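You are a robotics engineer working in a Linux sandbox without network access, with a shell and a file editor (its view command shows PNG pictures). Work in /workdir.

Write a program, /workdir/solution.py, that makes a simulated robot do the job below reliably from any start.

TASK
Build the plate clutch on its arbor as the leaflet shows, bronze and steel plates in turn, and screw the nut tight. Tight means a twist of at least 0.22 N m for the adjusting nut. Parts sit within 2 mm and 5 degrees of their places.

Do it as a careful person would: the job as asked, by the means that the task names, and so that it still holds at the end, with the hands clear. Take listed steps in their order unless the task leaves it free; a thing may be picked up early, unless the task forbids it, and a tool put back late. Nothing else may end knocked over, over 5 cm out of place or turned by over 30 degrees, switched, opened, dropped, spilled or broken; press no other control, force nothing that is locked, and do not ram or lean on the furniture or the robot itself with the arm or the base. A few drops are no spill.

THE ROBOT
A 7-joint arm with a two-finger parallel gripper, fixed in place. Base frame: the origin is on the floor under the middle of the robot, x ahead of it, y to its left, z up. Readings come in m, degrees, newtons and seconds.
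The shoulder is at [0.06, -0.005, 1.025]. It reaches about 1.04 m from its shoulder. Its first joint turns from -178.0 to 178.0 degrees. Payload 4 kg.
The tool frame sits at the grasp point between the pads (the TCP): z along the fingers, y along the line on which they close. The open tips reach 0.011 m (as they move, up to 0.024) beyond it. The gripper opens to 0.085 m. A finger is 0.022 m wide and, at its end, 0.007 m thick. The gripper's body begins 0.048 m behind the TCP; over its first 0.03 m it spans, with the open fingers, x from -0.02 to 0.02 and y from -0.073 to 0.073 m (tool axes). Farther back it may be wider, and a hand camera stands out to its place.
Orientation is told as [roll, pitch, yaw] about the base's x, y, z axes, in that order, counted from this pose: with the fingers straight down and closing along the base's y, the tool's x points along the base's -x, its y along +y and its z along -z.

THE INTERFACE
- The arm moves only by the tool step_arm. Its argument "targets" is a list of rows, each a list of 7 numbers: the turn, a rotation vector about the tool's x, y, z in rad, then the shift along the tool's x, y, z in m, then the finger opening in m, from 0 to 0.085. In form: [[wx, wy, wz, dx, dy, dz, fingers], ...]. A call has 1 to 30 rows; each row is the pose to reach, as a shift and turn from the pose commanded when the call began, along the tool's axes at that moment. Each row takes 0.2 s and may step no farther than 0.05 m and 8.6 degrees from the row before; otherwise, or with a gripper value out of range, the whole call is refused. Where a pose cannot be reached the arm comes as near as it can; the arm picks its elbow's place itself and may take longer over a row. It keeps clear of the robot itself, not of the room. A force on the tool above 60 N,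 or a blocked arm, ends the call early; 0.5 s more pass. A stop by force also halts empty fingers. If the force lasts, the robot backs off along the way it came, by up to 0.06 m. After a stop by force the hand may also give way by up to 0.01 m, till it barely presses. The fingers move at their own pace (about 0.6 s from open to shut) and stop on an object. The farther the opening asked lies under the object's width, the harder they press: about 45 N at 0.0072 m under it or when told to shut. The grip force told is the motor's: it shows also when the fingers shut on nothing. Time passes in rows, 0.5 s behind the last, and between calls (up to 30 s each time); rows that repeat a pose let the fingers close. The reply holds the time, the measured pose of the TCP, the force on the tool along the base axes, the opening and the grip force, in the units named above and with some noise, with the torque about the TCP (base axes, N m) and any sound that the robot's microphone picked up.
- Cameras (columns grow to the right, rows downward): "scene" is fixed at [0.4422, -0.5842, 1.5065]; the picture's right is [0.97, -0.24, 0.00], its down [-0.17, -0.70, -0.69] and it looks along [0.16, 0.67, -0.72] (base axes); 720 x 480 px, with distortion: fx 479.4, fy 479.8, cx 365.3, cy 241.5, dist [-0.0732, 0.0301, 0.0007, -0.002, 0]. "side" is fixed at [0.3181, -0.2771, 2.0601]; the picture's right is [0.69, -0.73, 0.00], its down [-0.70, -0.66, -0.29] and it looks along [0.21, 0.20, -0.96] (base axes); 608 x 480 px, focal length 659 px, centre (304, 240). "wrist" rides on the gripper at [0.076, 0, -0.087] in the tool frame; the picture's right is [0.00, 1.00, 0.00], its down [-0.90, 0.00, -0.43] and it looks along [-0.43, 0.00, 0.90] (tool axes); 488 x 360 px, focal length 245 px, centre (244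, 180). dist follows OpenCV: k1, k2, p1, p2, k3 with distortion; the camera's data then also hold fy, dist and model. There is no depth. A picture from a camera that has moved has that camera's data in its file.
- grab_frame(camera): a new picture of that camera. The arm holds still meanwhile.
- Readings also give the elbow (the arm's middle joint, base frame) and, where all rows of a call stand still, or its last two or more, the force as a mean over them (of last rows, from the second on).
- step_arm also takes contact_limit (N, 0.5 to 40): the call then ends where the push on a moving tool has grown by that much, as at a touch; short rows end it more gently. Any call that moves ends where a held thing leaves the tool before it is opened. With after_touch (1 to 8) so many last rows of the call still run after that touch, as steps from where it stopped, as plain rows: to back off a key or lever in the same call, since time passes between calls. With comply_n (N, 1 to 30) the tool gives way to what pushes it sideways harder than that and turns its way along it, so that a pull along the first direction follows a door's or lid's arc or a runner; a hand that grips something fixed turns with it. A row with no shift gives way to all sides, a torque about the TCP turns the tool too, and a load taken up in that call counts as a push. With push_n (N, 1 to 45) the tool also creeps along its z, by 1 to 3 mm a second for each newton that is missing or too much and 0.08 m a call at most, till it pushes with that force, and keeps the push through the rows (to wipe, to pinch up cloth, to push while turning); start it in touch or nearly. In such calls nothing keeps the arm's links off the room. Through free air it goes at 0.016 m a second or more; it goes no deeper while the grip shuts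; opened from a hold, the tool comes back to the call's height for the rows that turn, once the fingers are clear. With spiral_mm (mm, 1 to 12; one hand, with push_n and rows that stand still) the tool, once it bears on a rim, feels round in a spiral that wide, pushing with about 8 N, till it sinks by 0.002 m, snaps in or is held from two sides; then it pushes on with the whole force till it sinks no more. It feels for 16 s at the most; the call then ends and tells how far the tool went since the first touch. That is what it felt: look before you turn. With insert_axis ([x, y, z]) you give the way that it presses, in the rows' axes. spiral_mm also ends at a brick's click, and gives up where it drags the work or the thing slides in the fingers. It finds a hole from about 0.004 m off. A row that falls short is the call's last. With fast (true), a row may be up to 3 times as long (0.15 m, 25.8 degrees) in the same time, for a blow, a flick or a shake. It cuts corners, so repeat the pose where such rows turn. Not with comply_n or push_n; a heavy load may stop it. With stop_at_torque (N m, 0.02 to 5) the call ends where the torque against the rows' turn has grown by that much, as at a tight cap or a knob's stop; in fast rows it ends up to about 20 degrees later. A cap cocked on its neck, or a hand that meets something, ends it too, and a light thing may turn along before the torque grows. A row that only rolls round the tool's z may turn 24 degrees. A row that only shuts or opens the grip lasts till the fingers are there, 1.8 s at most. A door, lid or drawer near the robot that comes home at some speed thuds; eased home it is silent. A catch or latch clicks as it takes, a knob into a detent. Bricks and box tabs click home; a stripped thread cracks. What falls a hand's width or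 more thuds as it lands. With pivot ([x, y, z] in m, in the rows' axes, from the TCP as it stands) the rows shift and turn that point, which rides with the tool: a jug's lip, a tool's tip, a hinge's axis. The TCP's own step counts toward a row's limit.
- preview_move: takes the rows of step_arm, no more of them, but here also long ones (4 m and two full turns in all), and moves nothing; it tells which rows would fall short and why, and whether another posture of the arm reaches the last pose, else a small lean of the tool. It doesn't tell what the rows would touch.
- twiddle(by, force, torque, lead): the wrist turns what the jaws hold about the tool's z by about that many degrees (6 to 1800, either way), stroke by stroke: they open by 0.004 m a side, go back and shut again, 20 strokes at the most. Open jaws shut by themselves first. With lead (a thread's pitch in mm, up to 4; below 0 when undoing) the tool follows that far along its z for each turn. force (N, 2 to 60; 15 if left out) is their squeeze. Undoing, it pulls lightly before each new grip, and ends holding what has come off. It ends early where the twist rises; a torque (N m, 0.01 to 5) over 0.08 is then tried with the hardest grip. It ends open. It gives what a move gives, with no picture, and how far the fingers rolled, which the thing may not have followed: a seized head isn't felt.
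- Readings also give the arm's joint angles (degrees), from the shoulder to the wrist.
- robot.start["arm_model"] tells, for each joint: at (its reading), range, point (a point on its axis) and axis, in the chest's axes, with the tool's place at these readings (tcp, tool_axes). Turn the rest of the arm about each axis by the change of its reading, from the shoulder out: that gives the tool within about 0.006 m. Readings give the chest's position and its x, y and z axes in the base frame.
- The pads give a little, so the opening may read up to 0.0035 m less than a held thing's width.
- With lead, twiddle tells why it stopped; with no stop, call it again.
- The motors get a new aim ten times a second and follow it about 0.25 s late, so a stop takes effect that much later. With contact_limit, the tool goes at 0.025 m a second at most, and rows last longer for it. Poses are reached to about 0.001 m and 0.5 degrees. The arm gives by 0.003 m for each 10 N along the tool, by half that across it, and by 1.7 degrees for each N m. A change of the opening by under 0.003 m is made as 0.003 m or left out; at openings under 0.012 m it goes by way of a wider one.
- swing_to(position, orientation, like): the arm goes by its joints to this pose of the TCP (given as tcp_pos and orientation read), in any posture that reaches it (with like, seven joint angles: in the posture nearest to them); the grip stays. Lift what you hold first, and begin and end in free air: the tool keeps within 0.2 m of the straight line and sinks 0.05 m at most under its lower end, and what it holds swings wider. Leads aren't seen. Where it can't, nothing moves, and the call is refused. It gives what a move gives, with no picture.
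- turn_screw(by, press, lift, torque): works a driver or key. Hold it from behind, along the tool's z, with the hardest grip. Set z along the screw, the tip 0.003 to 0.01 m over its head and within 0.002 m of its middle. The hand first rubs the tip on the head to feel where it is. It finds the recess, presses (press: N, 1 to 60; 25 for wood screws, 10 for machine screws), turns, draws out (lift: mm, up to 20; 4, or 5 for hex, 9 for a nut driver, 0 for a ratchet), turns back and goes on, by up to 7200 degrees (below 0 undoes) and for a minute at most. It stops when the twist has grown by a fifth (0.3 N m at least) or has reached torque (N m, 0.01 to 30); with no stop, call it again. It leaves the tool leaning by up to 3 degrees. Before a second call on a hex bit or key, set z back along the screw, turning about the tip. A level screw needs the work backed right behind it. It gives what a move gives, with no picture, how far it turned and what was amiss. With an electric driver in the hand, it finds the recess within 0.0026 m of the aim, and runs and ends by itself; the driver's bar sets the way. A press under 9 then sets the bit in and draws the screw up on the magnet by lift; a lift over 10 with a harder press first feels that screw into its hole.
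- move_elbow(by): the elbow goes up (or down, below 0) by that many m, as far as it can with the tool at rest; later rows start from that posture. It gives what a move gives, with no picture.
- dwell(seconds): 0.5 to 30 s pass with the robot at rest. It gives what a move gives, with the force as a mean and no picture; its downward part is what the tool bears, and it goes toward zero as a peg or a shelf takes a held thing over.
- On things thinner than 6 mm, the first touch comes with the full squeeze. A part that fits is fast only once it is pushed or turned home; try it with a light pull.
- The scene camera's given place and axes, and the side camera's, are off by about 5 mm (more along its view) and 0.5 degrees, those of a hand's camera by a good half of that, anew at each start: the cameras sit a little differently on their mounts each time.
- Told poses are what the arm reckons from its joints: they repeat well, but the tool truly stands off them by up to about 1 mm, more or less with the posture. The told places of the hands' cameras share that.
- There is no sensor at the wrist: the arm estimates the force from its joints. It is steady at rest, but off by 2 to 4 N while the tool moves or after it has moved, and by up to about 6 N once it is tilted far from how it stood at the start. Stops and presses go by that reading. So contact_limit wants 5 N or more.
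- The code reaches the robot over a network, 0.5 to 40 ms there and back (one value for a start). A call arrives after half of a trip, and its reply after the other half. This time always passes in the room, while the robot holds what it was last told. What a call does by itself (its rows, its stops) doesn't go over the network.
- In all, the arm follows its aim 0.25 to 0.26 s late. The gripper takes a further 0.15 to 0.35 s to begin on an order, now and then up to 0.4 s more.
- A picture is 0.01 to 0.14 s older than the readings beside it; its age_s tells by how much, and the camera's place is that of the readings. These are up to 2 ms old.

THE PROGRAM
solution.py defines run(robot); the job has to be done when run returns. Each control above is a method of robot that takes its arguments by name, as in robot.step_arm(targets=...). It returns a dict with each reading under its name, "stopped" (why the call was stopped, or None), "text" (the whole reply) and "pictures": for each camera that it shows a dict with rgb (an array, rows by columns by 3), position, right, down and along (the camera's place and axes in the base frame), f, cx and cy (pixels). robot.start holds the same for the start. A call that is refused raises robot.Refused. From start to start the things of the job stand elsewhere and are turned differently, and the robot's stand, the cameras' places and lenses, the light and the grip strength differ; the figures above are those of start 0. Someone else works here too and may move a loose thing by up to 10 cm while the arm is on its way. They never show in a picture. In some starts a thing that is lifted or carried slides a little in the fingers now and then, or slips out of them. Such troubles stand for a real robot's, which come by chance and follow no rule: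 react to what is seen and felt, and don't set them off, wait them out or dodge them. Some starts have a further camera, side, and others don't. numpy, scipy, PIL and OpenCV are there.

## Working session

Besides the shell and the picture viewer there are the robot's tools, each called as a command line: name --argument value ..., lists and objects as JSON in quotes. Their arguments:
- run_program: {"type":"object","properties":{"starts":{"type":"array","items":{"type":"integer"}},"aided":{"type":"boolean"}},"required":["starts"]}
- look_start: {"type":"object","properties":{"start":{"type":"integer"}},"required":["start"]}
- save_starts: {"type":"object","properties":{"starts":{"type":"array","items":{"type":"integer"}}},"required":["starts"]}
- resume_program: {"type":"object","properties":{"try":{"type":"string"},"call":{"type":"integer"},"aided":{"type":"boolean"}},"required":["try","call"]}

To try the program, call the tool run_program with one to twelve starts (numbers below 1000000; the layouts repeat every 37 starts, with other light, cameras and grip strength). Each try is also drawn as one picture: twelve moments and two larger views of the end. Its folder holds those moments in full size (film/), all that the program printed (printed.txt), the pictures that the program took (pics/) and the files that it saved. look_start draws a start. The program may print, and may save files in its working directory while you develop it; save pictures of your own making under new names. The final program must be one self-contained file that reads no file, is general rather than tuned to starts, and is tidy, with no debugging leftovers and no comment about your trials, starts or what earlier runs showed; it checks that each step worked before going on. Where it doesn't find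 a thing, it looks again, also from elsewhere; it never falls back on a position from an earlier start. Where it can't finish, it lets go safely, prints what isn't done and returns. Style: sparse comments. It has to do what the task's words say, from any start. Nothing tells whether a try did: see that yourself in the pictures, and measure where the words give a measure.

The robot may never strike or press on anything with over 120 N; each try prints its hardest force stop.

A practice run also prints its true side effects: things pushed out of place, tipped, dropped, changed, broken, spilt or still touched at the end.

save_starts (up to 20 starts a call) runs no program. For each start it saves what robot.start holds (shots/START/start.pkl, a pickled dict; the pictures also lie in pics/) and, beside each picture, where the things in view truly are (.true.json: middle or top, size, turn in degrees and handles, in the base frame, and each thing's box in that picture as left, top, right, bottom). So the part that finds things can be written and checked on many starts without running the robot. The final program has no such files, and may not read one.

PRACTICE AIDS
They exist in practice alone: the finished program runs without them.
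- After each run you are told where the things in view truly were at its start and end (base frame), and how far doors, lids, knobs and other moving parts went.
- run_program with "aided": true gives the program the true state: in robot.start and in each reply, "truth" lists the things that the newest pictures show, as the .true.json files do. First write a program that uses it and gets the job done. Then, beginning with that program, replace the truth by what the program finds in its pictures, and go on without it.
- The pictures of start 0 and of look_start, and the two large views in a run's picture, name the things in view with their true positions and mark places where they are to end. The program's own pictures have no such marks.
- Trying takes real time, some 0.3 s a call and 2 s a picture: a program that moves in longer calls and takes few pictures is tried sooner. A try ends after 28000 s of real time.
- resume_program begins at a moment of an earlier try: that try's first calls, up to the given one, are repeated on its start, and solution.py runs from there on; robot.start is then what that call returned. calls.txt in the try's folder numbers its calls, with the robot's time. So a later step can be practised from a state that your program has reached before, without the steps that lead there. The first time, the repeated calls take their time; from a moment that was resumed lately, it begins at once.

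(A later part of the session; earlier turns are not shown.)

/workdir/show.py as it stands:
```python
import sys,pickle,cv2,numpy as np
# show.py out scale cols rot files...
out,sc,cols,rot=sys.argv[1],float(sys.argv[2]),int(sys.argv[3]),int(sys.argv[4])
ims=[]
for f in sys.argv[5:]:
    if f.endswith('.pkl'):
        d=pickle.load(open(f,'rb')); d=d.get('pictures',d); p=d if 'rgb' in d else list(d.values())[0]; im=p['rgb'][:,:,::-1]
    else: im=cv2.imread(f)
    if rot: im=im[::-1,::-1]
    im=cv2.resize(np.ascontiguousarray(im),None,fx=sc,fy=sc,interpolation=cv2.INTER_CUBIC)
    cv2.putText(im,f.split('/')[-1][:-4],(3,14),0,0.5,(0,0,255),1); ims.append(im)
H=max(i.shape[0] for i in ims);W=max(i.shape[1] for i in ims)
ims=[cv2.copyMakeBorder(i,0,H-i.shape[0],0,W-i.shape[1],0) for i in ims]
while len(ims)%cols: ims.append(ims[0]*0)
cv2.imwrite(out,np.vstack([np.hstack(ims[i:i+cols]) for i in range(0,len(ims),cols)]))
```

```bash
cd /workdir; cat > lib0.py <<'E'
import numpy as np, pickle, cv2
from scipy.spatial.transform import Rotation as Rot
R0=np.diag([-1.,1,-1])
def ori(o): return Rot.from_euler('xyz',o,degrees=True).as_matrix()@R0
def tip(w): return np.interp(w,[0.0,0.0223,0.0343,0.0463,0.0583,0.0665,0.0852],[0.0246,0.0245,0.0234,0.022,0.0197,0.0174,0.0111])
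class A:
    def __init__(s,robot):
        s.r=robot; s.sync(robot.start); s.g=0.085
    def sync(s,r):
        s.last=r; s.p=np.array(r['tcp_pos']); s.R=ori(r['orientation'])
    def pr(s,tag):
        r=s.last; print(tag,r['clock'],np.round(np.array(r['tcp_pos'])*1000,1),r['orientation'],r['ft_force'],r['moment'],r['opening'],r['gripper_force'],(r['stopped'] or '')[:50])
    def go(s,p,R=None,g=None,v=0.04,**kw):
        p=np.array(p,float); R=s.R if R is None else R
        if g is not None: s.g=g
        while True:
            w=Rot.from_matrix(s.R.T@R).as_rotvec(); d=s.R.T@(p-s.p)
            n=max(1,int(np.ceil(max(np.linalg.norm(d)/v,np.degrees(np.linalg.norm(w))/8))))
            m=min(n,30)
            rows=[[*(w*k/n),*(d*k/n),s.g] for k in range(1,m+1)]
            s.last=s.r.step_arm(targets=rows,**kw)
            s.p=s.p+s.R@d*m/n; s.R=s.R@Rot.from_rotvec(w*m/n).as_matrix()
            if s.last['stopped'] or np.linalg.norm(s.p-s.last['tcp_pos'])>0.006:
                if 'contact_limit' not in kw: print('!!',s.last['text'])
                s.p[2]=s.last['tcp_pos'][2]
                if np.linalg.norm(s.p-s.last['tcp_pos'])>0.006: s.sync(s.last)
                break
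            if m==n: break
        return s.last
    def fine(s,p,R,n=4):
        s.go(p,R)
        for i in range(n):
            e=np.array(p)-s.last['tcp_pos']; w=Rot.from_matrix(R@ori(s.last['orientation']).T).as_rotvec()
            if np.abs(e).max()<0.00035: break
            s.go(s.p+0.7*e,Rot.from_rotvec(0.5*w).as_matrix()@s.R)
        print('  fine',i,np.round((np.array(p)-s.last['tcp_pos'])*1000,1))
    def pic(s,name,cam='wrist'):
        r=s.r.grab_frame(camera=cam); r=dict(r); r['state']={k:v for k,v in s.last.items() if k!='pictures'}
        pickle.dump(r,open(f'{name}.pkl','wb'))
        return r
    def hold(s,g=None,n=1,**kw):
        if g is not None: s.g=g
        s.last=s.r.step_arm(targets=[[0,0,0,0,0,0,s.g]]*n,**kw); return s.last
E
cat lib0.py > solution.py; cat >> solution.py <<'E'
def run(robot):
    a=A(robot); T=robot.start['truth']
    r=robot.swing_to(position=[0.55,0.0,1.0],orientation=[0,0,180],like=[0,30,0,80,0,70,0]); a.sync(r)
    V=ori([0,0,180]); C=np.array([0.675,0.010])
    get=lambda n:sorted([t for t in T if t['name']==n],key=lambda t:np.hypot(*t['centre'][:2]))
    B=get('bronze clutch plate'); S=get('steel clutch plate')
    jobs=[('washer',get('clutch washer')[0],0.038,0,0,0.762),('drum',get('clutch drum')[0],0.058,90,-0.001,0.766),('hub',get('clutch hub')[0],0.022,60,-0.012,0.777)]
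    for i in range(7): jobs.append((f'b{i}',B[i//2],0.058,90,0.003,0.776+0.004*i) if i%2==0 else (f's{i}',S[i//2],0.046,60,0.0005,0.776+0.004*i))
    jobs+=[('press',get('pressure plate')[0],0.046,60,-0.0015,0.805),('collar',get('thrust collar')[0],0.038,0,0.0005,0.816),('nut',get('adjusting nut')[0],0.034,0,-0.003,0.82)]
    for n,t,w,sym,below,zt in jobs:
        print('==',n)
        yaw=180 if not sym else 180+((t['yaw']-90-180+sym/2)%sym-sym/2)
        R=ori([0,0,yaw]); x,y=t['centre'][:2]; z0=t['foot_top_z'][0]; off=tip(w)-below
        a.go([x,y,0.88],R,min(w+0.02,0.085)); a.go([x,y,t['foot_top_z'][1]+0.035]); a.pic(n+'_over')
        a.fine([x,y,z0+off],R); a.hold(w-0.008); a.pr('grip')
        a.go(a.p+[0,0,0.01],v=0.005); a.pr('lift'); a.go([x,y,0.88]); a.pic(n+'_up')
        a.go([*C,0.88],V); a.fine([*C,0.837+off],V); a.pr('hover'); a.pic(n+'_hover')
        for k in range(3):
            a.go([*a.p[:2],zt+off-0.004],v=0.004,contact_limit=8); a.pr('down'); z=a.last['tcp_pos'][2]-off; print('   underside',round(z,4),'want',zt)
            if z<zt+0.0025 or n=='nut': break
            a.pic(n+f'_stuck{k}')
            r=a.hold(n=3,push_n=10,spiral_mm=3); print(r['text'].split('\n')[-1]); a.pr('spiral'); a.sync(r)
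        a.pic(n+'_down')
        if n=='nut':
            for k in range(2):
                r=robot.twiddle(by=1800,force=15,torque=0.35,lead=1.5); print(r['text']); a.sync(r); a.pic(f'tw{k}')
            a.g=0.05
        a.hold(w+0.008); a.pr('open'); a.go([*a.p[:2],0.87]); a.pic(n+'_done')
    a.go([*C,0.86],ori([0,-35,180]),0.085); a.pic('end')
E
```

```text
(no output)
```

run_program --starts '[0]' --aided true

```text
start 0: the program ran to its end; ended at 555 s after 313 calls; force stops 0; side effects: none; picture: runs/007_start0/film.png
truly, at the start (base frame, m): clutch washer middle [0.538, 0.28, 0.761], turned -90.0 degrees; clutch drum middle [0.525, 0.022, 0.762], turned -113.0 degrees; clutch hub middle [0.53, 0.122, 0.756], turned -15.0 degrees; bronze clutch plate middle [0.63, 0.3, 0.761], turned -90.0 degrees; steel clutch plate middle [0.63, -0.19, 0.761], turned -73.0 degrees; bronze clutch plate middle [0.63, 0.208, 0.761], turned -68.0 degrees; steel clutch plate middle [0.63, -0.275, 0.761], turned -39.0 degrees; bronze clutch plate middle [0.722, 0.3, 0.761], turned -46.0 degrees; steel clutch plate middle [0.72, -0.19, 0.761], turned -5.0 degrees; bronze clutch plate middle [0.722, 0.208, 0.761], turned -24.0 degrees; pressure plate middle [0.558, -0.076, 0.745], turned -16.0 degrees; thrust collar middle [0.72, -0.275, 0.761], turned -90.0 degrees; adjusting nut middle [0.765, -0.084, 0.747], turned -64.0 degrees
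truly, at the end (base frame, m): clutch washer middle [0.675, 0.01, 0.764], turned -92.0 degrees; clutch drum middle [0.675, 0.01, 0.788], turned -92.0 degrees; clutch hub middle [0.675, 0.01, 0.794], turned -30.0 degrees; bronze clutch plate middle [0.675, 0.009, 0.788], turned -92.0 degrees; steel clutch plate middle [0.675, 0.009, 0.784], turned -89.0 degrees; bronze clutch plate middle [0.675, 0.01, 0.78], turned -92.0 degrees; steel clutch plate middle [0.675, 0.009, 0.792], turned -31.0 degrees; bronze clutch plate middle [0.675, 0.009, 0.804], turned -92.0 degrees; steel clutch plate middle [0.675, 0.01, 0.8], turned -32.0 degrees; bronze clutch plate middle [0.675, 0.01, 0.796], turned -2.0 degrees; pressure plate middle [0.675, 0.009, 0.811], turned -29.0 degrees; thrust collar middle [0.675, 0.009, 0.819], turned -90.0 degrees; adjusting nut middle [0.675, 0.01, 0.829], turned 118.0 degrees; clutch leaflet middle [0.955, 0.052, 0.873], turned -83.0 degrees
43.7 
  fine 0 [-0.2  0.3 -0.1]
hover 382.7 [675.2   9.7 860.6] [-0.4, 0.1, -179.5] [0.2, 0.1, 0.6] [0.04, 0.02, -0.06] 0.0451 44.0 
down 385.0 [675.6   9.7 829.3] [-0.1, 0.0, -179.5] [-2.5, 0.2, 7.3] [-0.23, -0.07, 0.02] 0.0451 44.0 
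   underside 0.8058 want 0.805
open 386.8 [675.4   9.7 829.3] [-0.1, 0.0, -179.5] [-0.1, -0.2, 0.1] [-0.09, -0.21, 0.05] 0.0545 0.0 
== collar
  fine 3 [ 0.4 -0.8  0.4]
grip 396.7 [ 719.2 -275.1  781.5] [-0.1, 0.0, -179.6] [1.5, -0.1, -0.2] [0.09, 0.24, -0.01] 0.0377 43.4 
lift 397.9 [ 719.8 -274.4  791.8] [-0.1, 0.0, -179.6] [2.0, -0.5, -0.3] [0.15, 0.3, 0.04] 0.0377 44.0 
  fine 0 [-0.2  0.3  0.2]
hover 402.8 [675.2   9.7 859.3] [-0.3, 0.2, -179.6] [1.2, 0.2, 1.2] [-0.05, 0.02, 0.08] 0.0377 43.8 
down 405.1 [674.9   9.4 840.1] [-0.3, 0.2, -179.6] [0.6, 0.4, 1.7] [-0.13, 0.16, 0.04] 0.0377 44.1 stopped in row 7: the force on the tool changed by
   underside 0.8176 want 0.816
open 406.3 [674.8   9.4 840. ] [-0.3, 0.1, -179.6] [0.8, 0.4, 0.9] [-0.11, 0.14, 0.05] 0.0463 0.0 
== nut
  fine 3 [ 0.6 -0.1 -0.6]
grip 415.7 [765.  -83.5 767.3] [-0.3, 0.0, -179.8] [-1.1, 0.4, 2.7] [-0.04, -0.14, -0.02] 0.0341 44.1 
lift 416.8 [764.5 -83.7 776.6] [-0.3, 0.0, -179.8] [-1.4, -0.3, -0.5] [0.11, -0.24, 0.01] 0.0341 43.9 
  fine 3 [ 0.2 -0.2 -0.1]
hover 422.5 [674.8  10.2 863.5] [0.2, -0.1, -179.8] [0.3, 0.4, 1.4] [0.1, -0.11, 0.12] 0.0341 43.8 
down 424.1 [674.8  10.4 855.9] [0.2, -0.1, -179.8] [0.1, 0.4, 1.8] [0.13, -0.06, 0.04] 0.0341 43.4 stopped in row 5: the force on the tool changed by
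   underside 0.8295 want 0.82
clock: 488.3
tcp_pos: [0.6749, 0.0103, 0.8522]
orientation: [0.2, 0.1, -0.1]
ft_force: [-0.9, 2.4, 0.6]
mean force: [-0.87, 2.23, 0.62]
moment: [-0.31, -0.2, -0.07]
opening: 0.0509
gripper_force: 0.0
joint angles: [18.2, 55.2, 40.4, 63.6, -34.2, 72.3, -160.7]
elbow: [0.393, 0.102, 1.2619]
chest position: [0.0, -0.0, 1.0248]
chest axes: [[1.0, 0.0, 0.0], [0.0, 1.0, 0.0], [0.0, 0.0, 1.0]]
fingers rolled: 900.0
strokes: 6
clock: 549.7
tcp_pos: [0.6755, 0.0101, 0.8497]
orientation: [0.5, -0.1, -0.1]
ft_force: [-0.1, 0.1, 2.3]
mean force: [-0.16, 0.09, 2.3]
moment: [0.1, 0.0, -0.01]
opening: 0.0509
gripper_force: 0.1
joint angles: [17.9, 55.1, 39.6, 64.0, -33.9, 71.6, -160.7]
elbow: [0.3931, 0.1, 1.2619]
chest position: [0.0, -0.0, 1.0248]
chest axes: [[1.0, 0.0, 0.0], [0.0, 1.0, 0.0], [0.0, 0.0, 1.0]]
fingers rolled: 720.0
strokes: 5
open 550.9 [675.5  10.1 849.7] [0.5, -0.1, -0.1] [-0.1, 0.1, 2.4] [0.1, 0.01, 0.0] 0.042 0.1
```

```bash
cd /workdir; cat runs/007_start0/printed.txt | grep -v -E "^chest|^elbow|^joint|^lift|^hover|^open " | cut -c1-200
```

```text
== washer
  fine 1 [0.2 0.  0.2]
grip 14.3 [538.4 280.2 782.1] [0.1, 0.2, -180.0] [1.0, 0.9, 4.5] [-0.04, 0.1, 0.09] 0.0377 44.3 
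  fine 3 [-0.1  0.   0.2]
down 26.8 [675.4  10.  785.1] [0.0, 0.2, -180.0] [-1.3, 1.3, 7.3] [0.22, 0.1, 0.01] 0.0377 43.9 
   underside 0.7621 want 0.762
== drum
  fine 3 [ 0.2  0.2 -0.1]
grip 37.4 [525.1  21.9 761. ] [0.3, -0.1, 157.0] [1.7, 1.8, 1.8] [-0.25, 0.17, -0.06] 0.0581 44.2 
  fine 0 [ 0.2  0.3 -0.2]
down 46.5 [675.1  10.2 787.4] [0.2, 0.0, -180.0] [0.6, 3.2, 7.3] [-0.21, 0.32, -0.17] 0.0581 44.0 
   underside 0.7666 want 0.766
== hub
  fine 3 [-0.2  0.2 -0.3]
grip 56.5 [530.3 121.8 776.7] [-0.1, -0.4, -164.7] [0.1, 0.8, 0.9] [0.03, -0.07, -0.03] 0.0221 44.0 
  fine 0 [0.3 0.3 0.1]
down 65.2 [674.9  10.2 814.9] [0.2, -0.1, -179.9] [1.2, 0.6, 2.6] [-0.02, 0.16, 0.07] 0.0221 44.2 stopped in row 16: the force on the tool changed b
   underside 0.7784 want 0.777
== b0
  fine 3 [-0.5 -0.4 -0. ]
grip 76.1 [630.5 208.3 775.8] [0.1, -0.1, -157.8] [0.7, 0.0, 1.4] [0.03, 0.08, 0.03] 0.0581 35.4 
  fine 0 [0.3 0.2 0.2]
down 85.0 [675.7  10.  796.8] [0.0, 0.0, -180.0] [0.7, 1.1, 1.8] [-0.12, -0.03, -0.01] 0.0581 35.8 stopped in row 17: the force on the tool changed b
   underside 0.78 want 0.776
stopped in row 3: it sank and bears again, or is held from two sides; the commanded pose is now the measured one
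spiral 94.7 [675.1  10.7 796.2] [0.4, 0.9, 179.0] [1.4, 1.0, 1.5] [0.0, 0.1, -0.1] 0.0581 37.3 stopped in row 3: it sank and bears again, or is h
down 95.8 [675.1  10.7 796.2] [0.5, 0.9, 179.0] [1.3, 1.1, 1.4] [0.01, 0.1, -0.11] 0.0581 37.0 stopped in row 2: the force on the tool changed by
   underside 0.7794 want 0.776
spiral 112.9 [674.8  10.2 796. ] [0.4, 1.7, 179.2] [4.8, 2.6, 5.3] [0.2, -0.13, 0.07] 0.0581 37.1 
down 114.0 [674.8  10.2 796. ] [0.3, 1.7, 178.6] [0.2, -0.3, 1.0] [0.08, -0.17, 0.11] 0.0581 37.3 stopped in row 2: the force on the tool changed by
   underside 0.7792 want 0.776
spiral 131.2 [675.5  10.7 795.9] [0.2, 0.7, 177.9] [-0.7, -2.7, 6.9] [0.06, 0.03, -0.01] 0.0581 37.3 
== s1
!! clock: 135.4
tcp_pos: [0.6332, -0.1877, 0.8752]
orientation: [-0.1, 0.0, -161.7]
ft_force: [1.6, 1.8, 2.4]
moment: [-0.28, 0.25, -0.22]
opening: 0.066
gripper_force: 0.1
  fine 3 [ 0.1 -0.1 -0.1]
grip 141.9 [ 630.  -190.1  780.8] [-0.2, 0.2, -162.8] [2.0, 0.4, 3.5] [-0.06, 0.31, -0.11] 0.0456 34.8 
  fine 3 [-0.2 -0.5  0.9]
down 153.8 [675.   10.5 804.3] [0.0, 0.0, 179.9] [-0.8, -0.4, 0.7] [0.08, -0.01, 0.01] 0.0456 35.6 stopped in row 16: the force on the tool changed b
   underside 0.7828 want 0.78
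stopped in row 3: it sank and bears again, or is held from two sides; the commanded pose is now the measured one
spiral 161.6 [673.7  10.2 804.4] [-0.2, 1.5, -179.9] [0.2, -0.5, 1.2] [-0.02, 0.02, 0.0] 0.0456 35.7 stopped in row 3: it sank and bears again, or is h
down 162.8 [673.7  10.2 804.4] [-0.2, 1.5, -179.9] [-0.2, -0.5, 0.8] [-0.03, 0.03, -0.01] 0.0456 35.2 stopped in row 2: the force on the tool changed by
   underside 0.7829 want 0.78
stopped in row 3: it sank and bears again, or is held from two sides; the commanded pose is now the measured one
spiral 175.6 [673.8  10.5 804.3] [-0.1, 0.9, 179.4] [1.0, -0.5, 0.9] [0.07, 0.11, 0.0] 0.0456 35.3 stopped in row 3: it sank and bears again, or is h
down 176.8 [673.8  10.5 804.3] [-0.1, 1.0, 179.4] [0.6, -0.6, 0.6] [0.08, 0.11, -0.01] 0.0456 35.3 stopped in row 2: the force on the tool changed by
   underside 0.7828 want 0.78
spiral 193.9 [674.2  10.  804.1] [0.0, 0.4, 179.5] [5.9, -1.2, 8.1] [0.04, 0.08, -0.05] 0.0456 35.0 
!! clock: 196.4
tcp_pos: [0.6713, 0.009, 0.8643]
orientation: [-0.1, -0.1, 180.0]
ft_force: [1.3, 1.3, 0.1]
moment: [-0.14, 0.27, -0.12]
opening: 0.054
gripper_force: 0.2
== b2
!! clock: 199.7
tcp_pos: [0.6233, 0.2989, 0.7996]
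orientation: [-0.3, -0.8, -179.1]
ft_force: [0.8, 1.4, 1.0]
moment: [-0.13, 0.14, -0.07]
opening: 0.078
gripper_force: 0.1
  fine 3 [-0.9  0.2  1.1]
grip 205.2 [631.  300.1 776.2] [-0.1, 0.1, -180.0] [0.1, 0.4, 2.9] [-0.03, -0.01, 0.07] 0.0581 39.9 
  fine 2 [-0.3  0.1  0.3]
down 215.6 [675.7   9.6 803.2] [0.0, 0.0, 180.0] [-0.8, 0.4, 3.1] [0.02, -0.05, -0.04] 0.0581 39.2 stopped in row 15: the force on the tool changed b
   underside 0.7864 want 0.784
== s3
  fine 3 [0.9 0.7 0.6]
grip 225.8 [ 629.4 -274.4  780.1] [0.3, 0.0, 170.9] [0.0, -0.2, 1.8] [-0.03, 0.03, -0.06] 0.0451 35.2 
  fine 3 [-0.3 -0.2 -0.1]
down 236.5 [675.   10.7 828.4] [0.1, 0.0, -179.8] [1.9, 0.9, 1.2] [-0.04, 0.2, 0.03] 0.0451 35.0 stopped in row 11: the force on the tool changed b
   underside 0.8069 want 0.788
stopped in row 3: it sank and bears again, or is held from two sides; the commanded pose is now the measured one
spiral 240.7 [674.5   9.9 812. ] [-0.1, 0.1, 179.9] [0.5, -0.3, 1.5] [0.2, 0.01, 0.05] 0.0451 35.3 stopped in row 3: it sank and bears again, or is h
down 241.9 [674.3   9.8 812. ] [0.0, 0.1, 179.8] [0.1, -0.3, 1.5] [0.18, 0.02, 0.03] 0.0451 35.3 stopped in row 2: the force on the tool changed by
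   underside 0.7905 want 0.788
== b4
  fine 3 [ 0.  -0.2 -0.3]
grip 252.4 [721.9 207.7 775.3] [-0.1, 0.0, 155.6] [0.0, 0.0, 1.1] [0.07, -0.16, 0.04] 0.0581 39.5 
  fine 2 [ 0.1 -0.3 -0.2]
down 262.3 [675.8  10.3 810.2] [0.0, 0.0, 180.0] [-0.8, -1.7, 1.7] [0.27, -0.12, 0.05] 0.0581 39.7 stopped in row 13: the force on the tool changed b
   underside 0.7934 want 0.792
== s5
  fine 0 [0.2 0.2 0. ]
grip 269.4 [ 719.8 -190.1  780.3] [-0.2, 0.0, -155.2] [1.1, 1.2, 1.2] [0.0, 0.19, -0.09] 0.0451 35.2 
  fine 1 [0.3 0.  0.2]
down 278.1 [675.4   9.9 820.1] [-0.1, 0.0, 179.9] [-0.3, -0.1, 1.2] [-0.03, -0.05, 0.03] 0.0451 35.3 stopped in row 12: the force on the tool changed b
   underside 0.7986 want 0.796
stopped in row 3: it sank and bears again, or is held from two sides; the commanded pose is now the measured one
spiral 286.7 [673.7  10.1 820.2] [-0.3, 1.2, -179.8] [0.7, -0.1, 2.1] [0.05, 0.01, -0.05] 0.0451 35.4 stopped in row 3: it sank and bears again, or is h
down 287.9 [673.7  10.  820.2] [-0.3, 1.2, -179.9] [0.3, -0.1, 2.0] [0.03, 0.02, -0.07] 0.0451 34.8 stopped in row 2: the force on the tool changed by
   underside 0.7987 want 0.796
stopped in row 3: it sank and bears again, or is held from two sides; the commanded pose is now the measured one
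spiral 300.7 [673.7  10.2 820.2] [0.0, 1.1, 178.9] [0.3, 0.8, 1.0] [-0.01, -0.15, -0.06] 0.0451 35.6 stopped in row 3: it sank and bears again, or is h
down 301.9 [673.7  10.2 820.2] [0.0, 1.1, 178.9] [-0.1, 0.7, 0.8] [-0.02, -0.16, -0.09] 0.0451 34.7 stopped in row 2: the force on the tool changed by
   underside 0.7987 want 0.796
stopped in row 3: it sank and bears again, or is held from two sides; the commanded pose is now the measured one
spiral 308.8 [675.    9.8 820. ] [-0.3, 0.5, 179.5] [-1.7, 0.6, 1.0] [-0.06, -0.07, -0.06] 0.0451 35.1 stopped in row 3: it sank and bears again, or is h
== b6
!! clock: 313.7
tcp_pos: [0.7188, 0.2872, 0.8787]
orientation: [0.2, 0.4, -137.7]
ft_force: [1.4, 0.3, 1.9]
moment: [-0.05, 0.1, 0.0]
opening: 0.078
gripper_force: 0.2
out of reach, approached as far as the arm can: row 8 (row 8: joint 4 at its end (1 is at the shoulder); short by 0.013 m and 2.0 degrees)
  fine 2 [ 0.2 -0.3 -0.1]
grip 319.2 [722.4 300.1 776.8] [0.0, -0.2, -136.2] [0.6, 1.7, 2.6] [-0.07, 0.01, -0.09] 0.0581 43.1 
!! clock: 322.8
tcp_pos: [0.7199, 0.2988, 0.8477]
orientation: [0.2, 0.2, -136.2]
ft_force: [0.1, 0.5, -0.1]
moment: [-0.05, -0.01, -0.06]
opening: 0.0581
gripper_force: 43.7
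out of reach, approached as far as the arm can: row 3 (row 3: joint 4 at its end (1 is at the shoulder); short by 0.032 m and 0.0 degrees)
  fine 3 [-0.1 -0.3  0.3]
down 331.2 [675.6  10.6 819.5] [-0.1, -0.2, 179.9] [0.8, -0.9, 1.8] [0.12, 0.05, 0.0] 0.0581 43.5 stopped in row 11: the force on the tool changed b
   underside 0.8027 want 0.8
spiral 348.4 [676.4  10.1 819.5] [-0.7, 0.0, -179.7] [0.7, 2.1, 9.8] [0.01, 0.3, 0.01] 0.0581 43.6 
down 349.6 [676.    9.6 819.4] [-0.6, 0.2, 179.9] [0.8, 1.5, 4.1] [-0.06, 0.19, 0.02] 0.0581 43.7 stopped in row 2: the force on the tool changed by
   underside 0.8026 want 0.8
spiral 366.7 [674.8   9.1 819.2] [-0.8, 0.7, 177.6] [4.2, 2.7, 7.2] [0.04, 0.14, 0.01] 0.0581 44.1 
down 367.9 [674.8   9.  819.2] [-1.0, 0.9, 178.0] [1.1, 1.0, 0.9] [-0.1, 0.16, -0.1] 0.0581 43.2 stopped in row 2: the force on the tool changed by
   underside 0.8024 want 0.8
== press
  fine 3 [-0.6  0.8  0.5]
grip 378.2 [558.5 -76.7 763. ] [0.3, -0.2, -166.2] [-0.5, 1.6, 0.2] [-0.14, 0.02, 0.09] 0.0451 44.0 
  fine 0 [-0.2  0.3 -0.1]
down 385.0 [675.6   9.7 829.3] [-0.1, 0.0, -179.5] [-2.5, 0.2, 7.3] [-0.23, -0.07, 0.02] 0.0451 44.0 
   underside 0.8058 want 0.805
== collar
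  fine 3 [ 0.4 -0.8  0.4]
grip 396.7 [ 719.2 -275.1  781.5] [-0.1, 0.0, -179.6] [1.5, -0.1, -0.2] [0.09, 0.24, -0.01] 0.0377 43.4 
  fine 0 [-0.2  0.3  0.2]
down 405.1 [674.9   9.4 840.1] [-0.3, 0.2, -179.6] [0.6, 0.4, 1.7] [-0.13, 0.16, 0.04] 0.0377 44.1 stopped in row 7: the force on the tool changed by
   underside 0.8176 want 0.816
== nut
  fine 3 [ 0.6 -0.1 -0.6]
grip 415.7 [765.  -83.5 767.3] [-0.3, 0.0, -179.8] [-1.1, 0.4, 2.7] [-0.04, -0.14, -0.02] 0.0341 44.1 
  fine 3 [ 0.2 -0.2 -0.1]
down 424.1 [674.8  10.4 855.9] [0.2, -0.1, -179.8] [0.1, 0.4, 1.8] [0.13, -0.06, 0.04] 0.0341 43.4 stopped in row 5: the force on the tool changed by
   underside 0.8295 want 0.82
clock: 488.3
tcp_pos: [0.6749, 0.0103, 0.8522]
orientation: [0.2, 0.1, -0.1]
ft_force: [-0.9, 2.4, 0.6]
mean force: [-0.87, 2.23, 0.62]
moment: [-0.31, -0.2, -0.07]
opening: 0.0509
gripper_force: 0.0
fingers rolled: 900.0
strokes: 6
clock: 549.7
tcp_pos: [0.6755, 0.0101, 0.8497]
orientation: [0.5, -0.1, -0.1]
ft_force: [-0.1, 0.1, 2.3]
mean force: [-0.16, 0.09, 2.3]
moment: [0.1, 0.0, -0.01]
opening: 0.0509
gripper_force: 0.1
fingers rolled: 720.0
strokes: 5
```

```bash
cd /workdir; tail -32 runs/007_start0/printed.txt | grep -v -E "^chest|^elbow|^joint ang|^tcp|^orie|^ft_|^mean"| cut -c1-300; R=runs/007_start0; python3 show.py v/a.png 1 4 1 $R/{washer_hover,drum_hover,hub_hover,b0_hover,s3_hover,s3_stuck0,s3_done,press_hover,collar_hover,nut_hover,tw1,end}.pkl; python3 - <<'E'
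import os,glob
fs=sorted(glob.glob('/workdir/runs/007_start0/*'),key=os.path.getmtime)
print(os.path.getmtime(fs[-1])-os.path.getmtime('/workdir/solution.py'))
E
```

```text
hover 422.5 [674.8  10.2 863.5] [0.2, -0.1, -179.8] [0.3, 0.4, 1.4] [0.1, -0.11, 0.12] 0.0341 43.8 
down 424.1 [674.8  10.4 855.9] [0.2, -0.1, -179.8] [0.1, 0.4, 1.8] [0.13, -0.06, 0.04] 0.0341 43.4 stopped in row 5: the force on the tool changed by
   underside 0.8295 want 0.82
clock: 488.3
moment: [-0.31, -0.2, -0.07]
opening: 0.0509
gripper_force: 0.0
fingers rolled: 900.0
strokes: 6
clock: 549.7
moment: [0.1, 0.0, -0.01]
opening: 0.0509
gripper_force: 0.1
fingers rolled: 720.0
strokes: 5
open 550.9 [675.5  10.1 849.7] [0.5, -0.1, -0.1] [-0.1, 0.1, 2.4] [0.1, 0.01, 0.0] 0.042 0.1 
984.3800415992737
```

View /workdir/v/a.png

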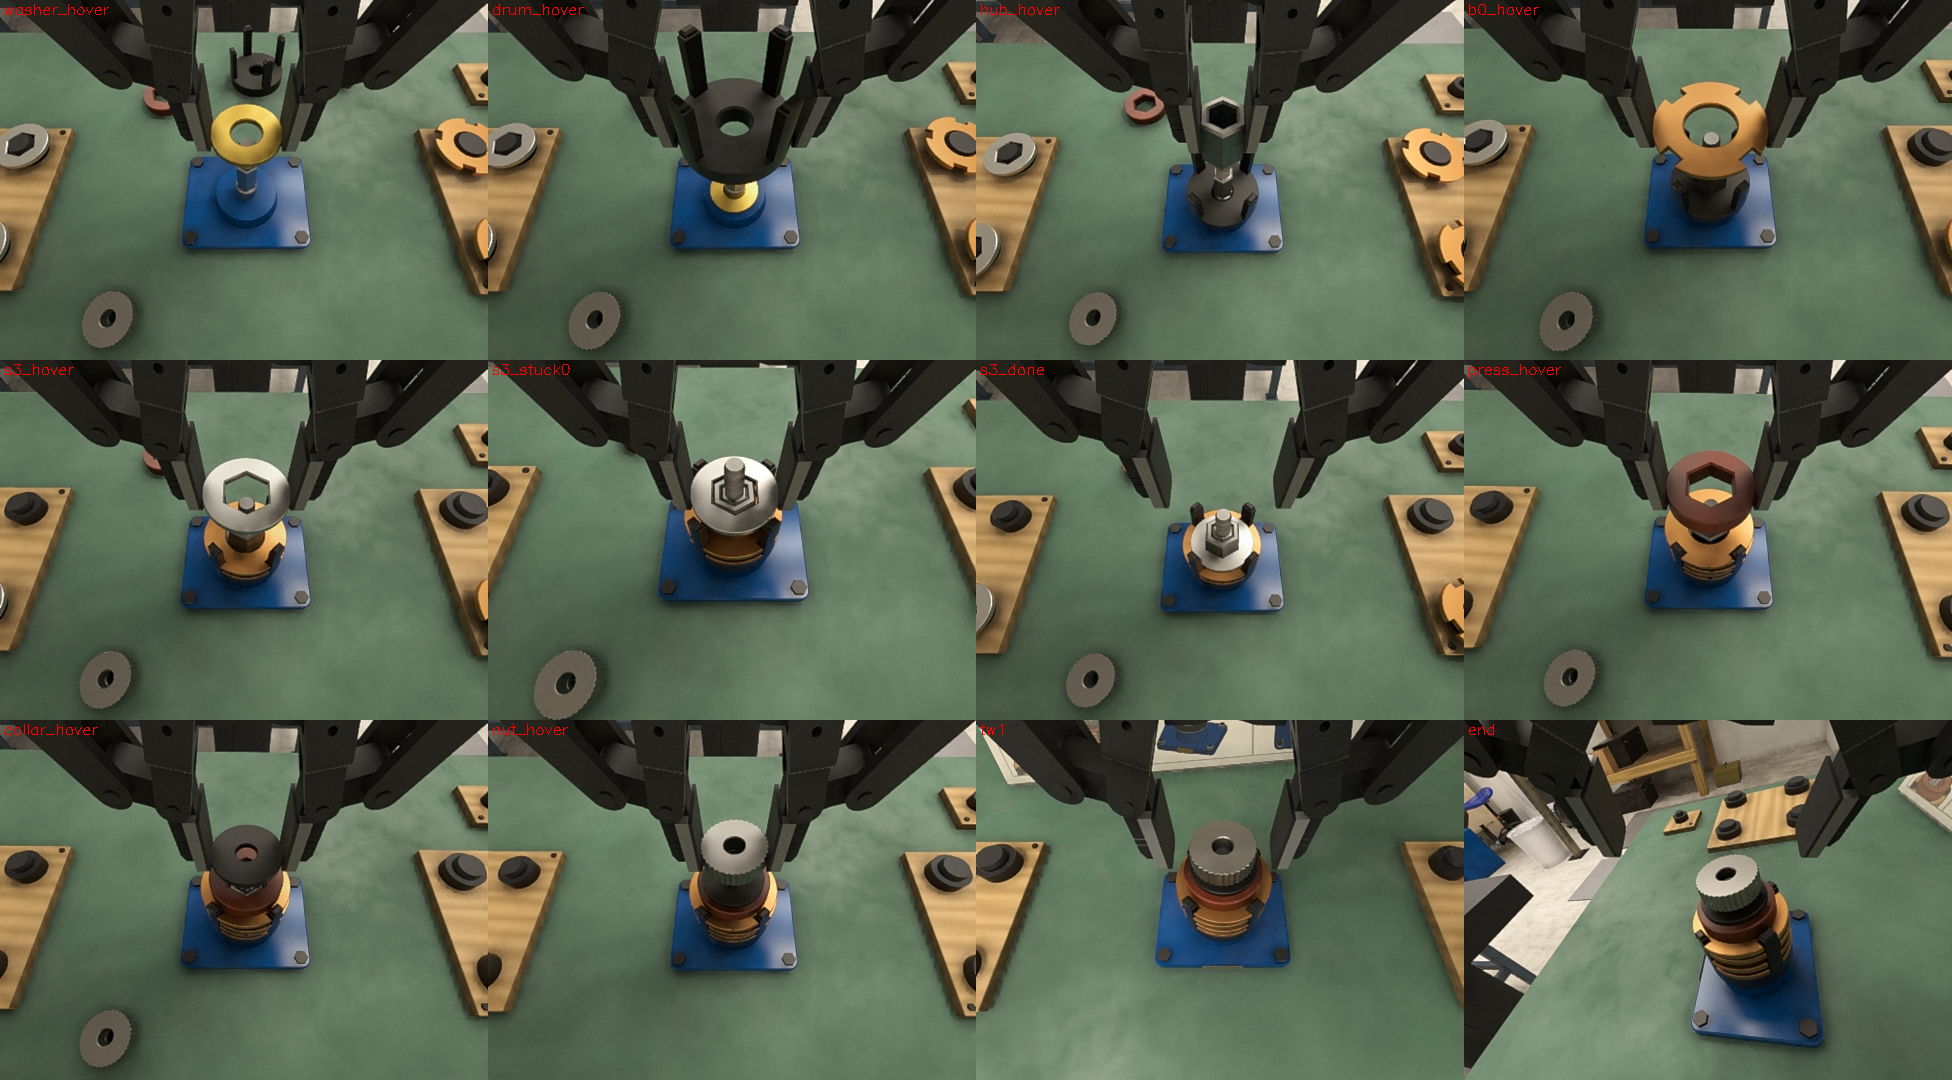

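```bash
cd /workdir; tail -14 runs/007_start0/calls.txt; cat lib0.py > solution.py; cat >> solution.py <<'E'
def run(robot):
    a=A(robot); a.g=0.042
    short=lambda r:' | '.join(l for l in r['text'].split('\n') if not l.startswith(('chest','elbow','joint ang','mean')))
    r=robot.twiddle(by=720,force=15,torque=0.35,lead=1.5); print(short(r), list(r.keys())); a.sync(r)
    a.g=0.05
    a.go(a.p,ori([0,0,90])); a.go([0.675,0.010,a.p[2]],ori([0,0,180]))
    a.hold(0.0); a.pr('shut'); a.hold(n=3); a.pr('rest')
    for k in range(12):
        a.last=robot.step_arm(targets=[[0,0,np.radians(1),0,0,0,0]]*2); a.pr(f'turn{k}')
        if abs(a.last['moment'][2])>0.6: break
    a.hold(0.05); a.pr('open')
E
```

```text
300 421.8 s step_arm
301 422.5 s step_arm
302 422.5 s grab_frame
303 424.1 s step_arm
304 424.1 s grab_frame
305 488.3 s twiddle
306 488.3 s grab_frame
307 549.7 s twiddle
308 549.8 s grab_frame
309 550.9 s step_arm
310 551.6 s step_arm
311 551.6 s grab_frame
312 555.3 s step_arm
313 555.3 s grab_frame
```

resume_program --try "007_start0" --call 307 --aided true

```text
start 0: the program ran to its end; ended at 622 s after 18 calls; force stops 0; side effects: none; picture: runs/008_start0/film.png
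truly, at the start (base frame, m): clutch washer middle [0.538, 0.28, 0.761], turned -90.0 degrees; clutch drum middle [0.525, 0.022, 0.762], turned -113.0 degrees; clutch hub middle [0.53, 0.122, 0.756], turned -15.0 degrees; bronze clutch plate middle [0.63, 0.3, 0.761], turned -90.0 degrees; steel clutch plate middle [0.63, -0.19, 0.761], turned -73.0 degrees; bronze clutch plate middle [0.63, 0.208, 0.761], turned -68.0 degrees; steel clutch plate middle [0.63, -0.275, 0.761], turned -39.0 degrees; bronze clutch plate middle [0.722, 0.3, 0.761], turned -46.0 degrees; steel clutch plate middle [0.72, -0.19, 0.761], turned -5.0 degrees; bronze clutch plate middle [0.722, 0.208, 0.761], turned -24.0 degrees; pressure plate middle [0.558, -0.076, 0.745], turned -16.0 degrees; thrust collar middle [0.72, -0.275, 0.761], turned -90.0 degrees; adjusting nut middle [0.765, -0.084, 0.747], turned -64.0 degrees
truly, at the end (base frame, m): clutch washer middle [0.675, 0.01, 0.764], turned -92.0 degrees; clutch drum middle [0.675, 0.01, 0.788], turned -92.0 degrees; clutch hub middle [0.675, 0.01, 0.794], turned -30.0 degrees; bronze clutch plate middle [0.675, 0.009, 0.788], turned -92.0 degrees; steel clutch plate middle [0.675, 0.009, 0.784], turned -89.0 degrees; bronze clutch plate middle [0.675, 0.01, 0.78], turned -92.0 degrees; steel clutch plate middle [0.675, 0.009, 0.791], turned -31.0 degrees; bronze clutch plate middle [0.675, 0.009, 0.803], turned -92.0 degrees; steel clutch plate middle [0.675, 0.01, 0.799], turned -32.0 degrees; bronze clutch plate middle [0.675, 0.01, 0.795], turned -2.0 degrees; pressure plate middle [0.675, 0.009, 0.811], turned -29.0 degrees; thrust collar middle [0.675, 0.009, 0.818], turned -91.0 degrees; adjusting nut middle [0.675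, 0.01, 0.828], turned 130.0 degrees; clutch leaflet middle [0.955, 0.052, 0.873], turned -83.0 degrees
clock: 603.5 | tcp_pos: [0.6751, 0.0101, 0.8476] | orientation: [-0.2, -0.7, 103.5] | ft_force: [-1.2, -0.1, 1.2] | moment: [0.24, -0.27, 0.11] | opening: 0.0509 | gripper_force: 0.1 | fingers rolled: 297.0 | strokes: 6 | stopped: the twist at the wrist rose to the torque asked for ['stopped', 'text', 'clock', 'tcp_pos', 'orientation', 'ft_force', 'mean force', 'moment', 'opening', 'gripper_force', 'joint angles', 'elbow', 'chest position', 'chest axes', 'fingers rolled', 'strokes', 'truth', 'pictures']
shut 609.0 [675.   10.3 847.3] [0.2, 0.1, -179.9] [-0.6, 0.0, 0.4] [0.48, -0.3, -0.07] 0.0341 44.6 
rest 610.1 [675.   10.3 847.3] [0.2, 0.1, -179.8] [0.2, 0.7, 0.2] [-0.2, -0.2, 0.15] 0.0341 44.9 
turn0 611.1 [675.   10.3 847.2] [0.2, 0.1, 179.8] [-0.9, 0.2, 0.9] [0.0, -0.14, 0.44] 0.0341 44.6 
turn1 612.0 [674.9  10.3 847.2] [0.1, 0.1, 178.9] [-0.3, 0.1, 0.0] [0.14, -0.11, 0.49] 0.0341 45.0 
turn2 612.9 [675.1  10.3 847.2] [0.0, 0.1, 177.9] [-0.3, 0.3, 0.1] [-0.01, -0.17, 0.43] 0.0341 44.8 
turn3 613.8 [675.   10.2 847.2] [0.0, 0.1, 176.8] [-0.4, 0.6, -0.5] [-0.17, -0.2, 0.4] 0.0341 44.3 
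turn4 614.8 [675.1  10.2 847.2] [-0.1, 0.1, 175.8] [-0.1, 0.3, -0.2] [0.16, -0.23, 0.36] 0.0341 44.3 
turn5 615.7 [674.9  10.2 847.2] [-0.1, 0.1, 174.8] [-0.8, 0.2, 0.1] [0.14, -0.23, 0.3] 0.0341 44.4 
turn6 616.6 [674.7  10.2 847.2] [-0.1, 0.1, 173.9] [-1.5, -0.1, 0.5] [0.2, -0.28, 0.31] 0.0341 44.9 
turn7 617.5 [674.6  10.3 847.2] [-0.1, 0.0, 172.6] [-3.1, 0.8, 0.8] [-0.02, -0.21, 0.27] 0.0341 44.7 
turn8 618.5 [674.8  10.2 847.2] [-0.1, 0.0, 171.6] [-0.2, 1.2, 0.5] [-0.26, -0.19, 0.33] 0.0341 44.8 
turn9 619.4 [675.1  10.2 847.2] [-0.2, 0.0, 170.5] [-0.3, 0.6, 0.9] [0.14, -0.17, 0.16] 0.0341 45.2 
turn10 620.3 [675.2  10.2 847.2] [-0.2, 0.0, 169.8] [-0.8, 0.2, 1.2] [0.15, -0.19, 0.11] 0.0341 45.3 
turn11 621.2 [675.4  10.1 847.2] [-0.3, 0.1, 168.7] [1.0, 0.9, 0.6] [-0.13, -0.21, 0.35] 0.0341 44.8 
open 622.3 [675.5  10.2 847.3] [-0.1, 0.1, 168.1] [-0.6, 1.0, 0.5] [-0.05, -0.21, -0.1] 0.0497 0.0
```

```bash
cd /workdir; cat lib0.py > solution.py; cat >> solution.py <<'E'
def run(robot):
    a=A(robot); a.g=0.042
    short=lambda r:' | '.join(l for l in r['text'].split('\n') if not l.startswith(('chest','elbow','joint ang','mean')))
    def nut():
        r=robot.grab_frame(camera='wrist'); return [(t['yaw'],t['centre'][2]) for t in r['truth'] if 'nut' in t['name']]
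    a.g=0.05
    a.go(a.p,ori([0,0,90])); a.go([0.675,0.010,0.848],ori([0,0,180]))
    print(nut())
    for j in range(4):
        a.go([0.675,0.010,0.848],ori([0,0,-120])); a.hold(0.0)
        for k in range(6 if j<2 else 12):
            st=20 if j<2 else 10
            a.last=r=robot.step_arm(targets=[[0,0,np.radians(st*(i+1)/4),0,0,0,0] for i in range(4)])
            print(j,r['orientation'][2],r['moment'][2],r['ft_force'][2],r['tcp_pos'][2],nut() if j>1 and k%2 else '',r['text'].split('\n')[-1] if not r['text'].split('\n')[-1].startswith('chest') else '')
        a.sync(r); a.hold(0.05); print('open',a.last['moment'],nut()); a.go(a.p,ori([0,0,180]))
E
```

```text
(no output)
```

resume_program --try "007_start0" --call 307 --aided true

```text
start 0: the program ran to its end; ended at 634 s after 71 calls; force stops 0; side effects: none; picture: runs/009_start0/film.png
truly, at the start (base frame, m): clutch washer middle [0.538, 0.28, 0.761], turned -90.0 degrees; clutch drum middle [0.525, 0.022, 0.762], turned -113.0 degrees; clutch hub middle [0.53, 0.122, 0.756], turned -15.0 degrees; bronze clutch plate middle [0.63, 0.3, 0.761], turned -90.0 degrees; steel clutch plate middle [0.63, -0.19, 0.761], turned -73.0 degrees; bronze clutch plate middle [0.63, 0.208, 0.761], turned -68.0 degrees; steel clutch plate middle [0.63, -0.275, 0.761], turned -39.0 degrees; bronze clutch plate middle [0.722, 0.3, 0.761], turned -46.0 degrees; steel clutch plate middle [0.72, -0.19, 0.761], turned -5.0 degrees; bronze clutch plate middle [0.722, 0.208, 0.761], turned -24.0 degrees; pressure plate middle [0.558, -0.076, 0.745], turned -16.0 degrees; thrust collar middle [0.72, -0.275, 0.761], turned -90.0 degrees; adjusting nut middle [0.765, -0.084, 0.747], turned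 -64.0 degrees
truly, at the end (base frame, m): clutch drum middle [0.675, 0.01, 0.788], turned -92.0 degrees; bronze clutch plate middle [0.675, 0.009, 0.787], turned -92.0 degrees; bronze clutch plate middle [0.675, 0.01, 0.78], turned -92.0 degrees; bronze clutch plate middle [0.675, 0.009, 0.803], turned -92.0 degrees; bronze clutch plate middle [0.675, 0.01, 0.795], turned -2.0 degrees; pressure plate middle [0.675, 0.009, 0.811], turned -29.0 degrees; thrust collar middle [0.675, 0.009, 0.818], turned -91.0 degrees; adjusting nut middle [0.675, 0.01, 0.828], turned 126.0 degrees; clutch leaflet middle [0.955, 0.052, 0.873], turned -83.0 degrees
[(118.0, 0.829)]
0 -140.1 0.1 0.0 0.8477  
0 -160.1 -0.1 0.5 0.8476  
0 -179.9 -0.06 -0.4 0.8475  
0 160.0 -0.06 -1.8 0.8474  
0 139.9 0.04 -2.5 0.8473  
0 120.0 0.08 -2.9 0.8473  
open [0.19, -0.11, 0.07] [(-2.0, 0.829)]
1 -140.2 -0.04 0.5 0.8486  
1 -160.0 -0.03 3.1 0.8485  
1 -179.9 0.05 2.7 0.8484  
1 159.9 -0.02 1.6 0.8481  
1 140.0 0.08 -0.5 0.848  
1 120.2 0.2 -0.8 0.8479  
open [-0.05, -0.28, 0.07] [(-122.0, 0.828)]
2 -130.0 0.14 1.4 0.849  
2 -139.8 0.08 1.6 0.849 [(-141.0, 0.828)] 
2 -149.7 0.13 2.0 0.8489  
2 -159.4 0.14 2.3 0.8491 [(-161.0, 0.828)] 
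2 -169.4 0.09 0.8 0.849  
2 -179.6 0.35 0.2 0.8489 [(179.0, 0.828)] 
2 170.6 0.42 1.6 0.8488  
2 160.4 0.36 1.2 0.8486 [(165.0, 0.828)] 
2 150.4 0.45 0.8 0.8485  
2 140.6 0.53 1.0 0.8487 [(149.0, 0.828)] 
2 130.9 0.58 0.0 0.8487  
2 120.8 0.6 -0.1 0.8484 [(132.0, 0.828)] 
open [0.24, -0.37, -0.05] [(132.0, 0.828)]
3 -130.4 0.26 0.8 0.8484  
3 -139.7 0.57 0.6 0.8483 [(127.0, 0.828)] 
3 -150.3 0.54 0.6 0.8484  
3 -159.9 0.54 0.4 0.8483 [(126.0, 0.828)] 
3 -170.5 0.27 1.0 0.8483  
3 179.8 0.23 1.8 0.8482 [(126.0, 0.828)] 
3 169.9 0.33 2.0 0.8481  
3 160.0 0.49 1.6 0.8482 [(126.0, 0.828)] 
3 149.7 0.43 1.1 0.8481  
3 139.9 0.41 0.6 0.8482 [(126.0, 0.828)] 
3 130.0 0.58 1.2 0.8482  
3 119.7 0.43 1.1 0.8482 [(126.0, 0.828)] 
open [0.11, -0.18, 0.08] [(126.0, 0.828)]
```

```bash
cd /workdir; cat lib0.py > solution.py; cat >> solution.py <<'E'
S0=np.array([0.06,-0.005,1.025])
def reach(p,R): return np.linalg.norm(np.array(p)-0.3095*R[:,2]-S0)
def leanR(yaw,lean): return ori([0,0,yaw])@Rot.from_euler('y',lean,degrees=True).as_matrix()
def view(t,h):
    yaw=180+np.degrees(np.arctan2(t[1],t[0]-0.06))*0.7
    for lean in range(10,50,3):
        R=leanR(yaw,lean); ray=R@np.array([-np.sin(0.25),0,np.cos(0.25)]); c=np.array(t)+ray*h/ray[2]; p=c-R@[0.076,0,-0.087]
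        if reach(p,R)<0.72: break
    return p,R
def run(robot):
    a=A(robot); T={}
    def pic(n):
        r=a.pic(n)
        for t in r['truth']: T[(t['name'],round(t['centre'][0],2),round(t['centre'][1],2))]=t
        return r
    for t in robot.start['truth']: T[(t['name'],round(t['centre'][0],2),round(t['centre'][1],2))]=t
    r=robot.swing_to(position=[0.56,0.0,1.05],orientation=[0,-15*-1*0,180],like=[0,30,0,80,0,70,0]); a.sync(r); a.p=np.array([0.56,0,1.05]); a.R=V=ori([0,0,180])
    a.go([0.6,0,1.03],leanR(180,15)); pic('high')
    get=lambda n:sorted([t for t in T.values() if t['name']==n],key=lambda t:np.hypot(*t['centre'][:2]))
    C=np.array(get('clutch washer')[0]['centre'][:2])+[0.137,-0.27]
    for i,(x,y) in enumerate([(-0.12,-0.03),(-0.12,-0.3),(0.1,-0.3),(0.1,-0.03),(0.1,0.24),(-0.12,0.24)]):
        a.go(*view([C[0]+x,C[1]+y,0.74],0.28)); pic(f'sv{i}')
    a.go([*C,0.92],V); pic('cal0')
    for i,y in enumerate([90,270,180]):
        a.go([*C,0.855],V); a.go([*C,0.855],ori([0,0,y])); pic(f'cal{i+1}')
    B=get('bronze clutch plate'); S=get('steel clutch plate')
    jobs=[('washer',get('clutch washer')[0],0.038,0,0.002,0.762),('drum',get('clutch drum')[0],0.058,90,-0.001,0.766),('hub',get('clutch hub')[0],0.022,60,-0.012,0.778)]
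    for i in range(7): jobs.append((f'b{i}',B[i//2],0.058,90,0.003,0.778+0.004*i) if i%2==0 else (f's{i}',S[i//2],0.046,60,0.002,0.778+0.004*i))
    jobs+=[('press',get('pressure plate')[0],0.046,60,-0.0015,0.806),('collar',get('thrust collar')[0],0.038,0,0.002,0.817),('nut',get('adjusting nut')[0],0.034,0,-0.003,0.829)]
    obs=[np.array(j[1]['centre'][:2]) for j in jobs]+[C,C]
    for n,t,w,sym,below,zt in jobs:
      try:
        c=np.array(t['centre'][:2])
        def sc(yaw):
            u=np.array([-np.sin(np.radians(yaw)),np.cos(np.radians(yaw))])
            return min(0.05,min(np.linalg.norm(c+s*u*(w/2+0.02)-o) for s in (-1,1) for o in obs if np.linalg.norm(o-c)>0.01))-abs(yaw-180)*1e-4
        yaw=max([y for y in t['yaw']-90+np.arange(-30,50)*(sym or 15) if 100<y<260],key=sc)
        R=ori([0,0,yaw]); x,y=c; z0=t['foot_top_z'][0]; off=tip(w)-below
        a.go([x,y,0.87],R,min(w+0.016,0.085)); a.go([x,y,t['foot_top_z'][1]+0.04]); r=pic(n+'_over')
        tt=min([q for q in r['truth'] if q['name']==t['name']],key=lambda q:np.linalg.norm(q['centre'][:2]-c),default=None)
        if tt is None or np.linalg.norm(tt['centre'][:2]-c)>0.003:
            print(n,'MOVED',t,tt)
            if tt is None: a.go([x,y,0.87]); continue
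            a.go([x,y,0.87]); x,y=tt['centre'][:2]; yaw=180 if not sym else 180+((tt['yaw']-90-180+sym/2)%sym-sym/2); R=ori([0,0,yaw]); a.go([x,y,0.87],R)
        a.go([x,y,z0+off],R); a.fine([x,y,z0+off],R,2); a.hold(0.0); g=a.last['opening']
        def chk(tag):
            if a.last['stopped'] or abs(a.last['opening']-g)>0.002:
                print(n,'LOST',tag,a.last['stopped'],a.last['tcp_pos'],a.last['opening'],'from',x,y); r=pic(n+'_lost0'); p=a.last['tcp_pos']; a.go([*p[:2],0.88],V,0.085); r=pic(n+'_lost1'); print([q for q in r['truth'] if q['name']==t['name']]); raise KeyError
        a.go([*a.p[:2],0.865+off-0.02],v=0.025); chk('lift')
        a.go([*C,0.845+off],V); chk('carry'); a.fine([*C,0.837+off],V,3); chk('fine'); r=pic(n+'_hover')
        q=min([q for q in r['truth'] if q['name']==t['name']],key=lambda q:-q['centre'][2]); p=np.array(a.last['tcp_pos'])
        d=np.array([*q['centre'][:2],q['centre'][2]-t['size'][2]/2+off])-p
        print(n,'g',g,a.last['gripper_force'],'inhand',np.round(d*1000,1),q['yaw'],q['tilt'],end=' ')
        if np.abs(d[:2]).max()>0.0013: a.fine(np.r_[C-d[:2],0.84+off],V,3)
        for k in range(2):
            a.go([*a.p[:2],zt+off-0.004],v=0.005,contact_limit=10); z=a.last['tcp_pos'][2]-off+d[2]*(abs(d[2])>0.001); print('   over seat',round((z-zt)*1000,1),end=' ')
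            if z<zt+0.004 or n=='nut': break
            r=a.hold(n=3,push_n=10,spiral_mm=3); print('spiral',(r['stopped'] or '')[:30],end=' '); a.sync(r)
        print()
        if n=='nut': break
        a.hold(w+0.008); a.go([*a.p[:2],0.87]); a.sync(a.last)
      except KeyError: pass
E
sed -i "s/        print('  fine'.*//" solution.py
```

```text
(no output)
```

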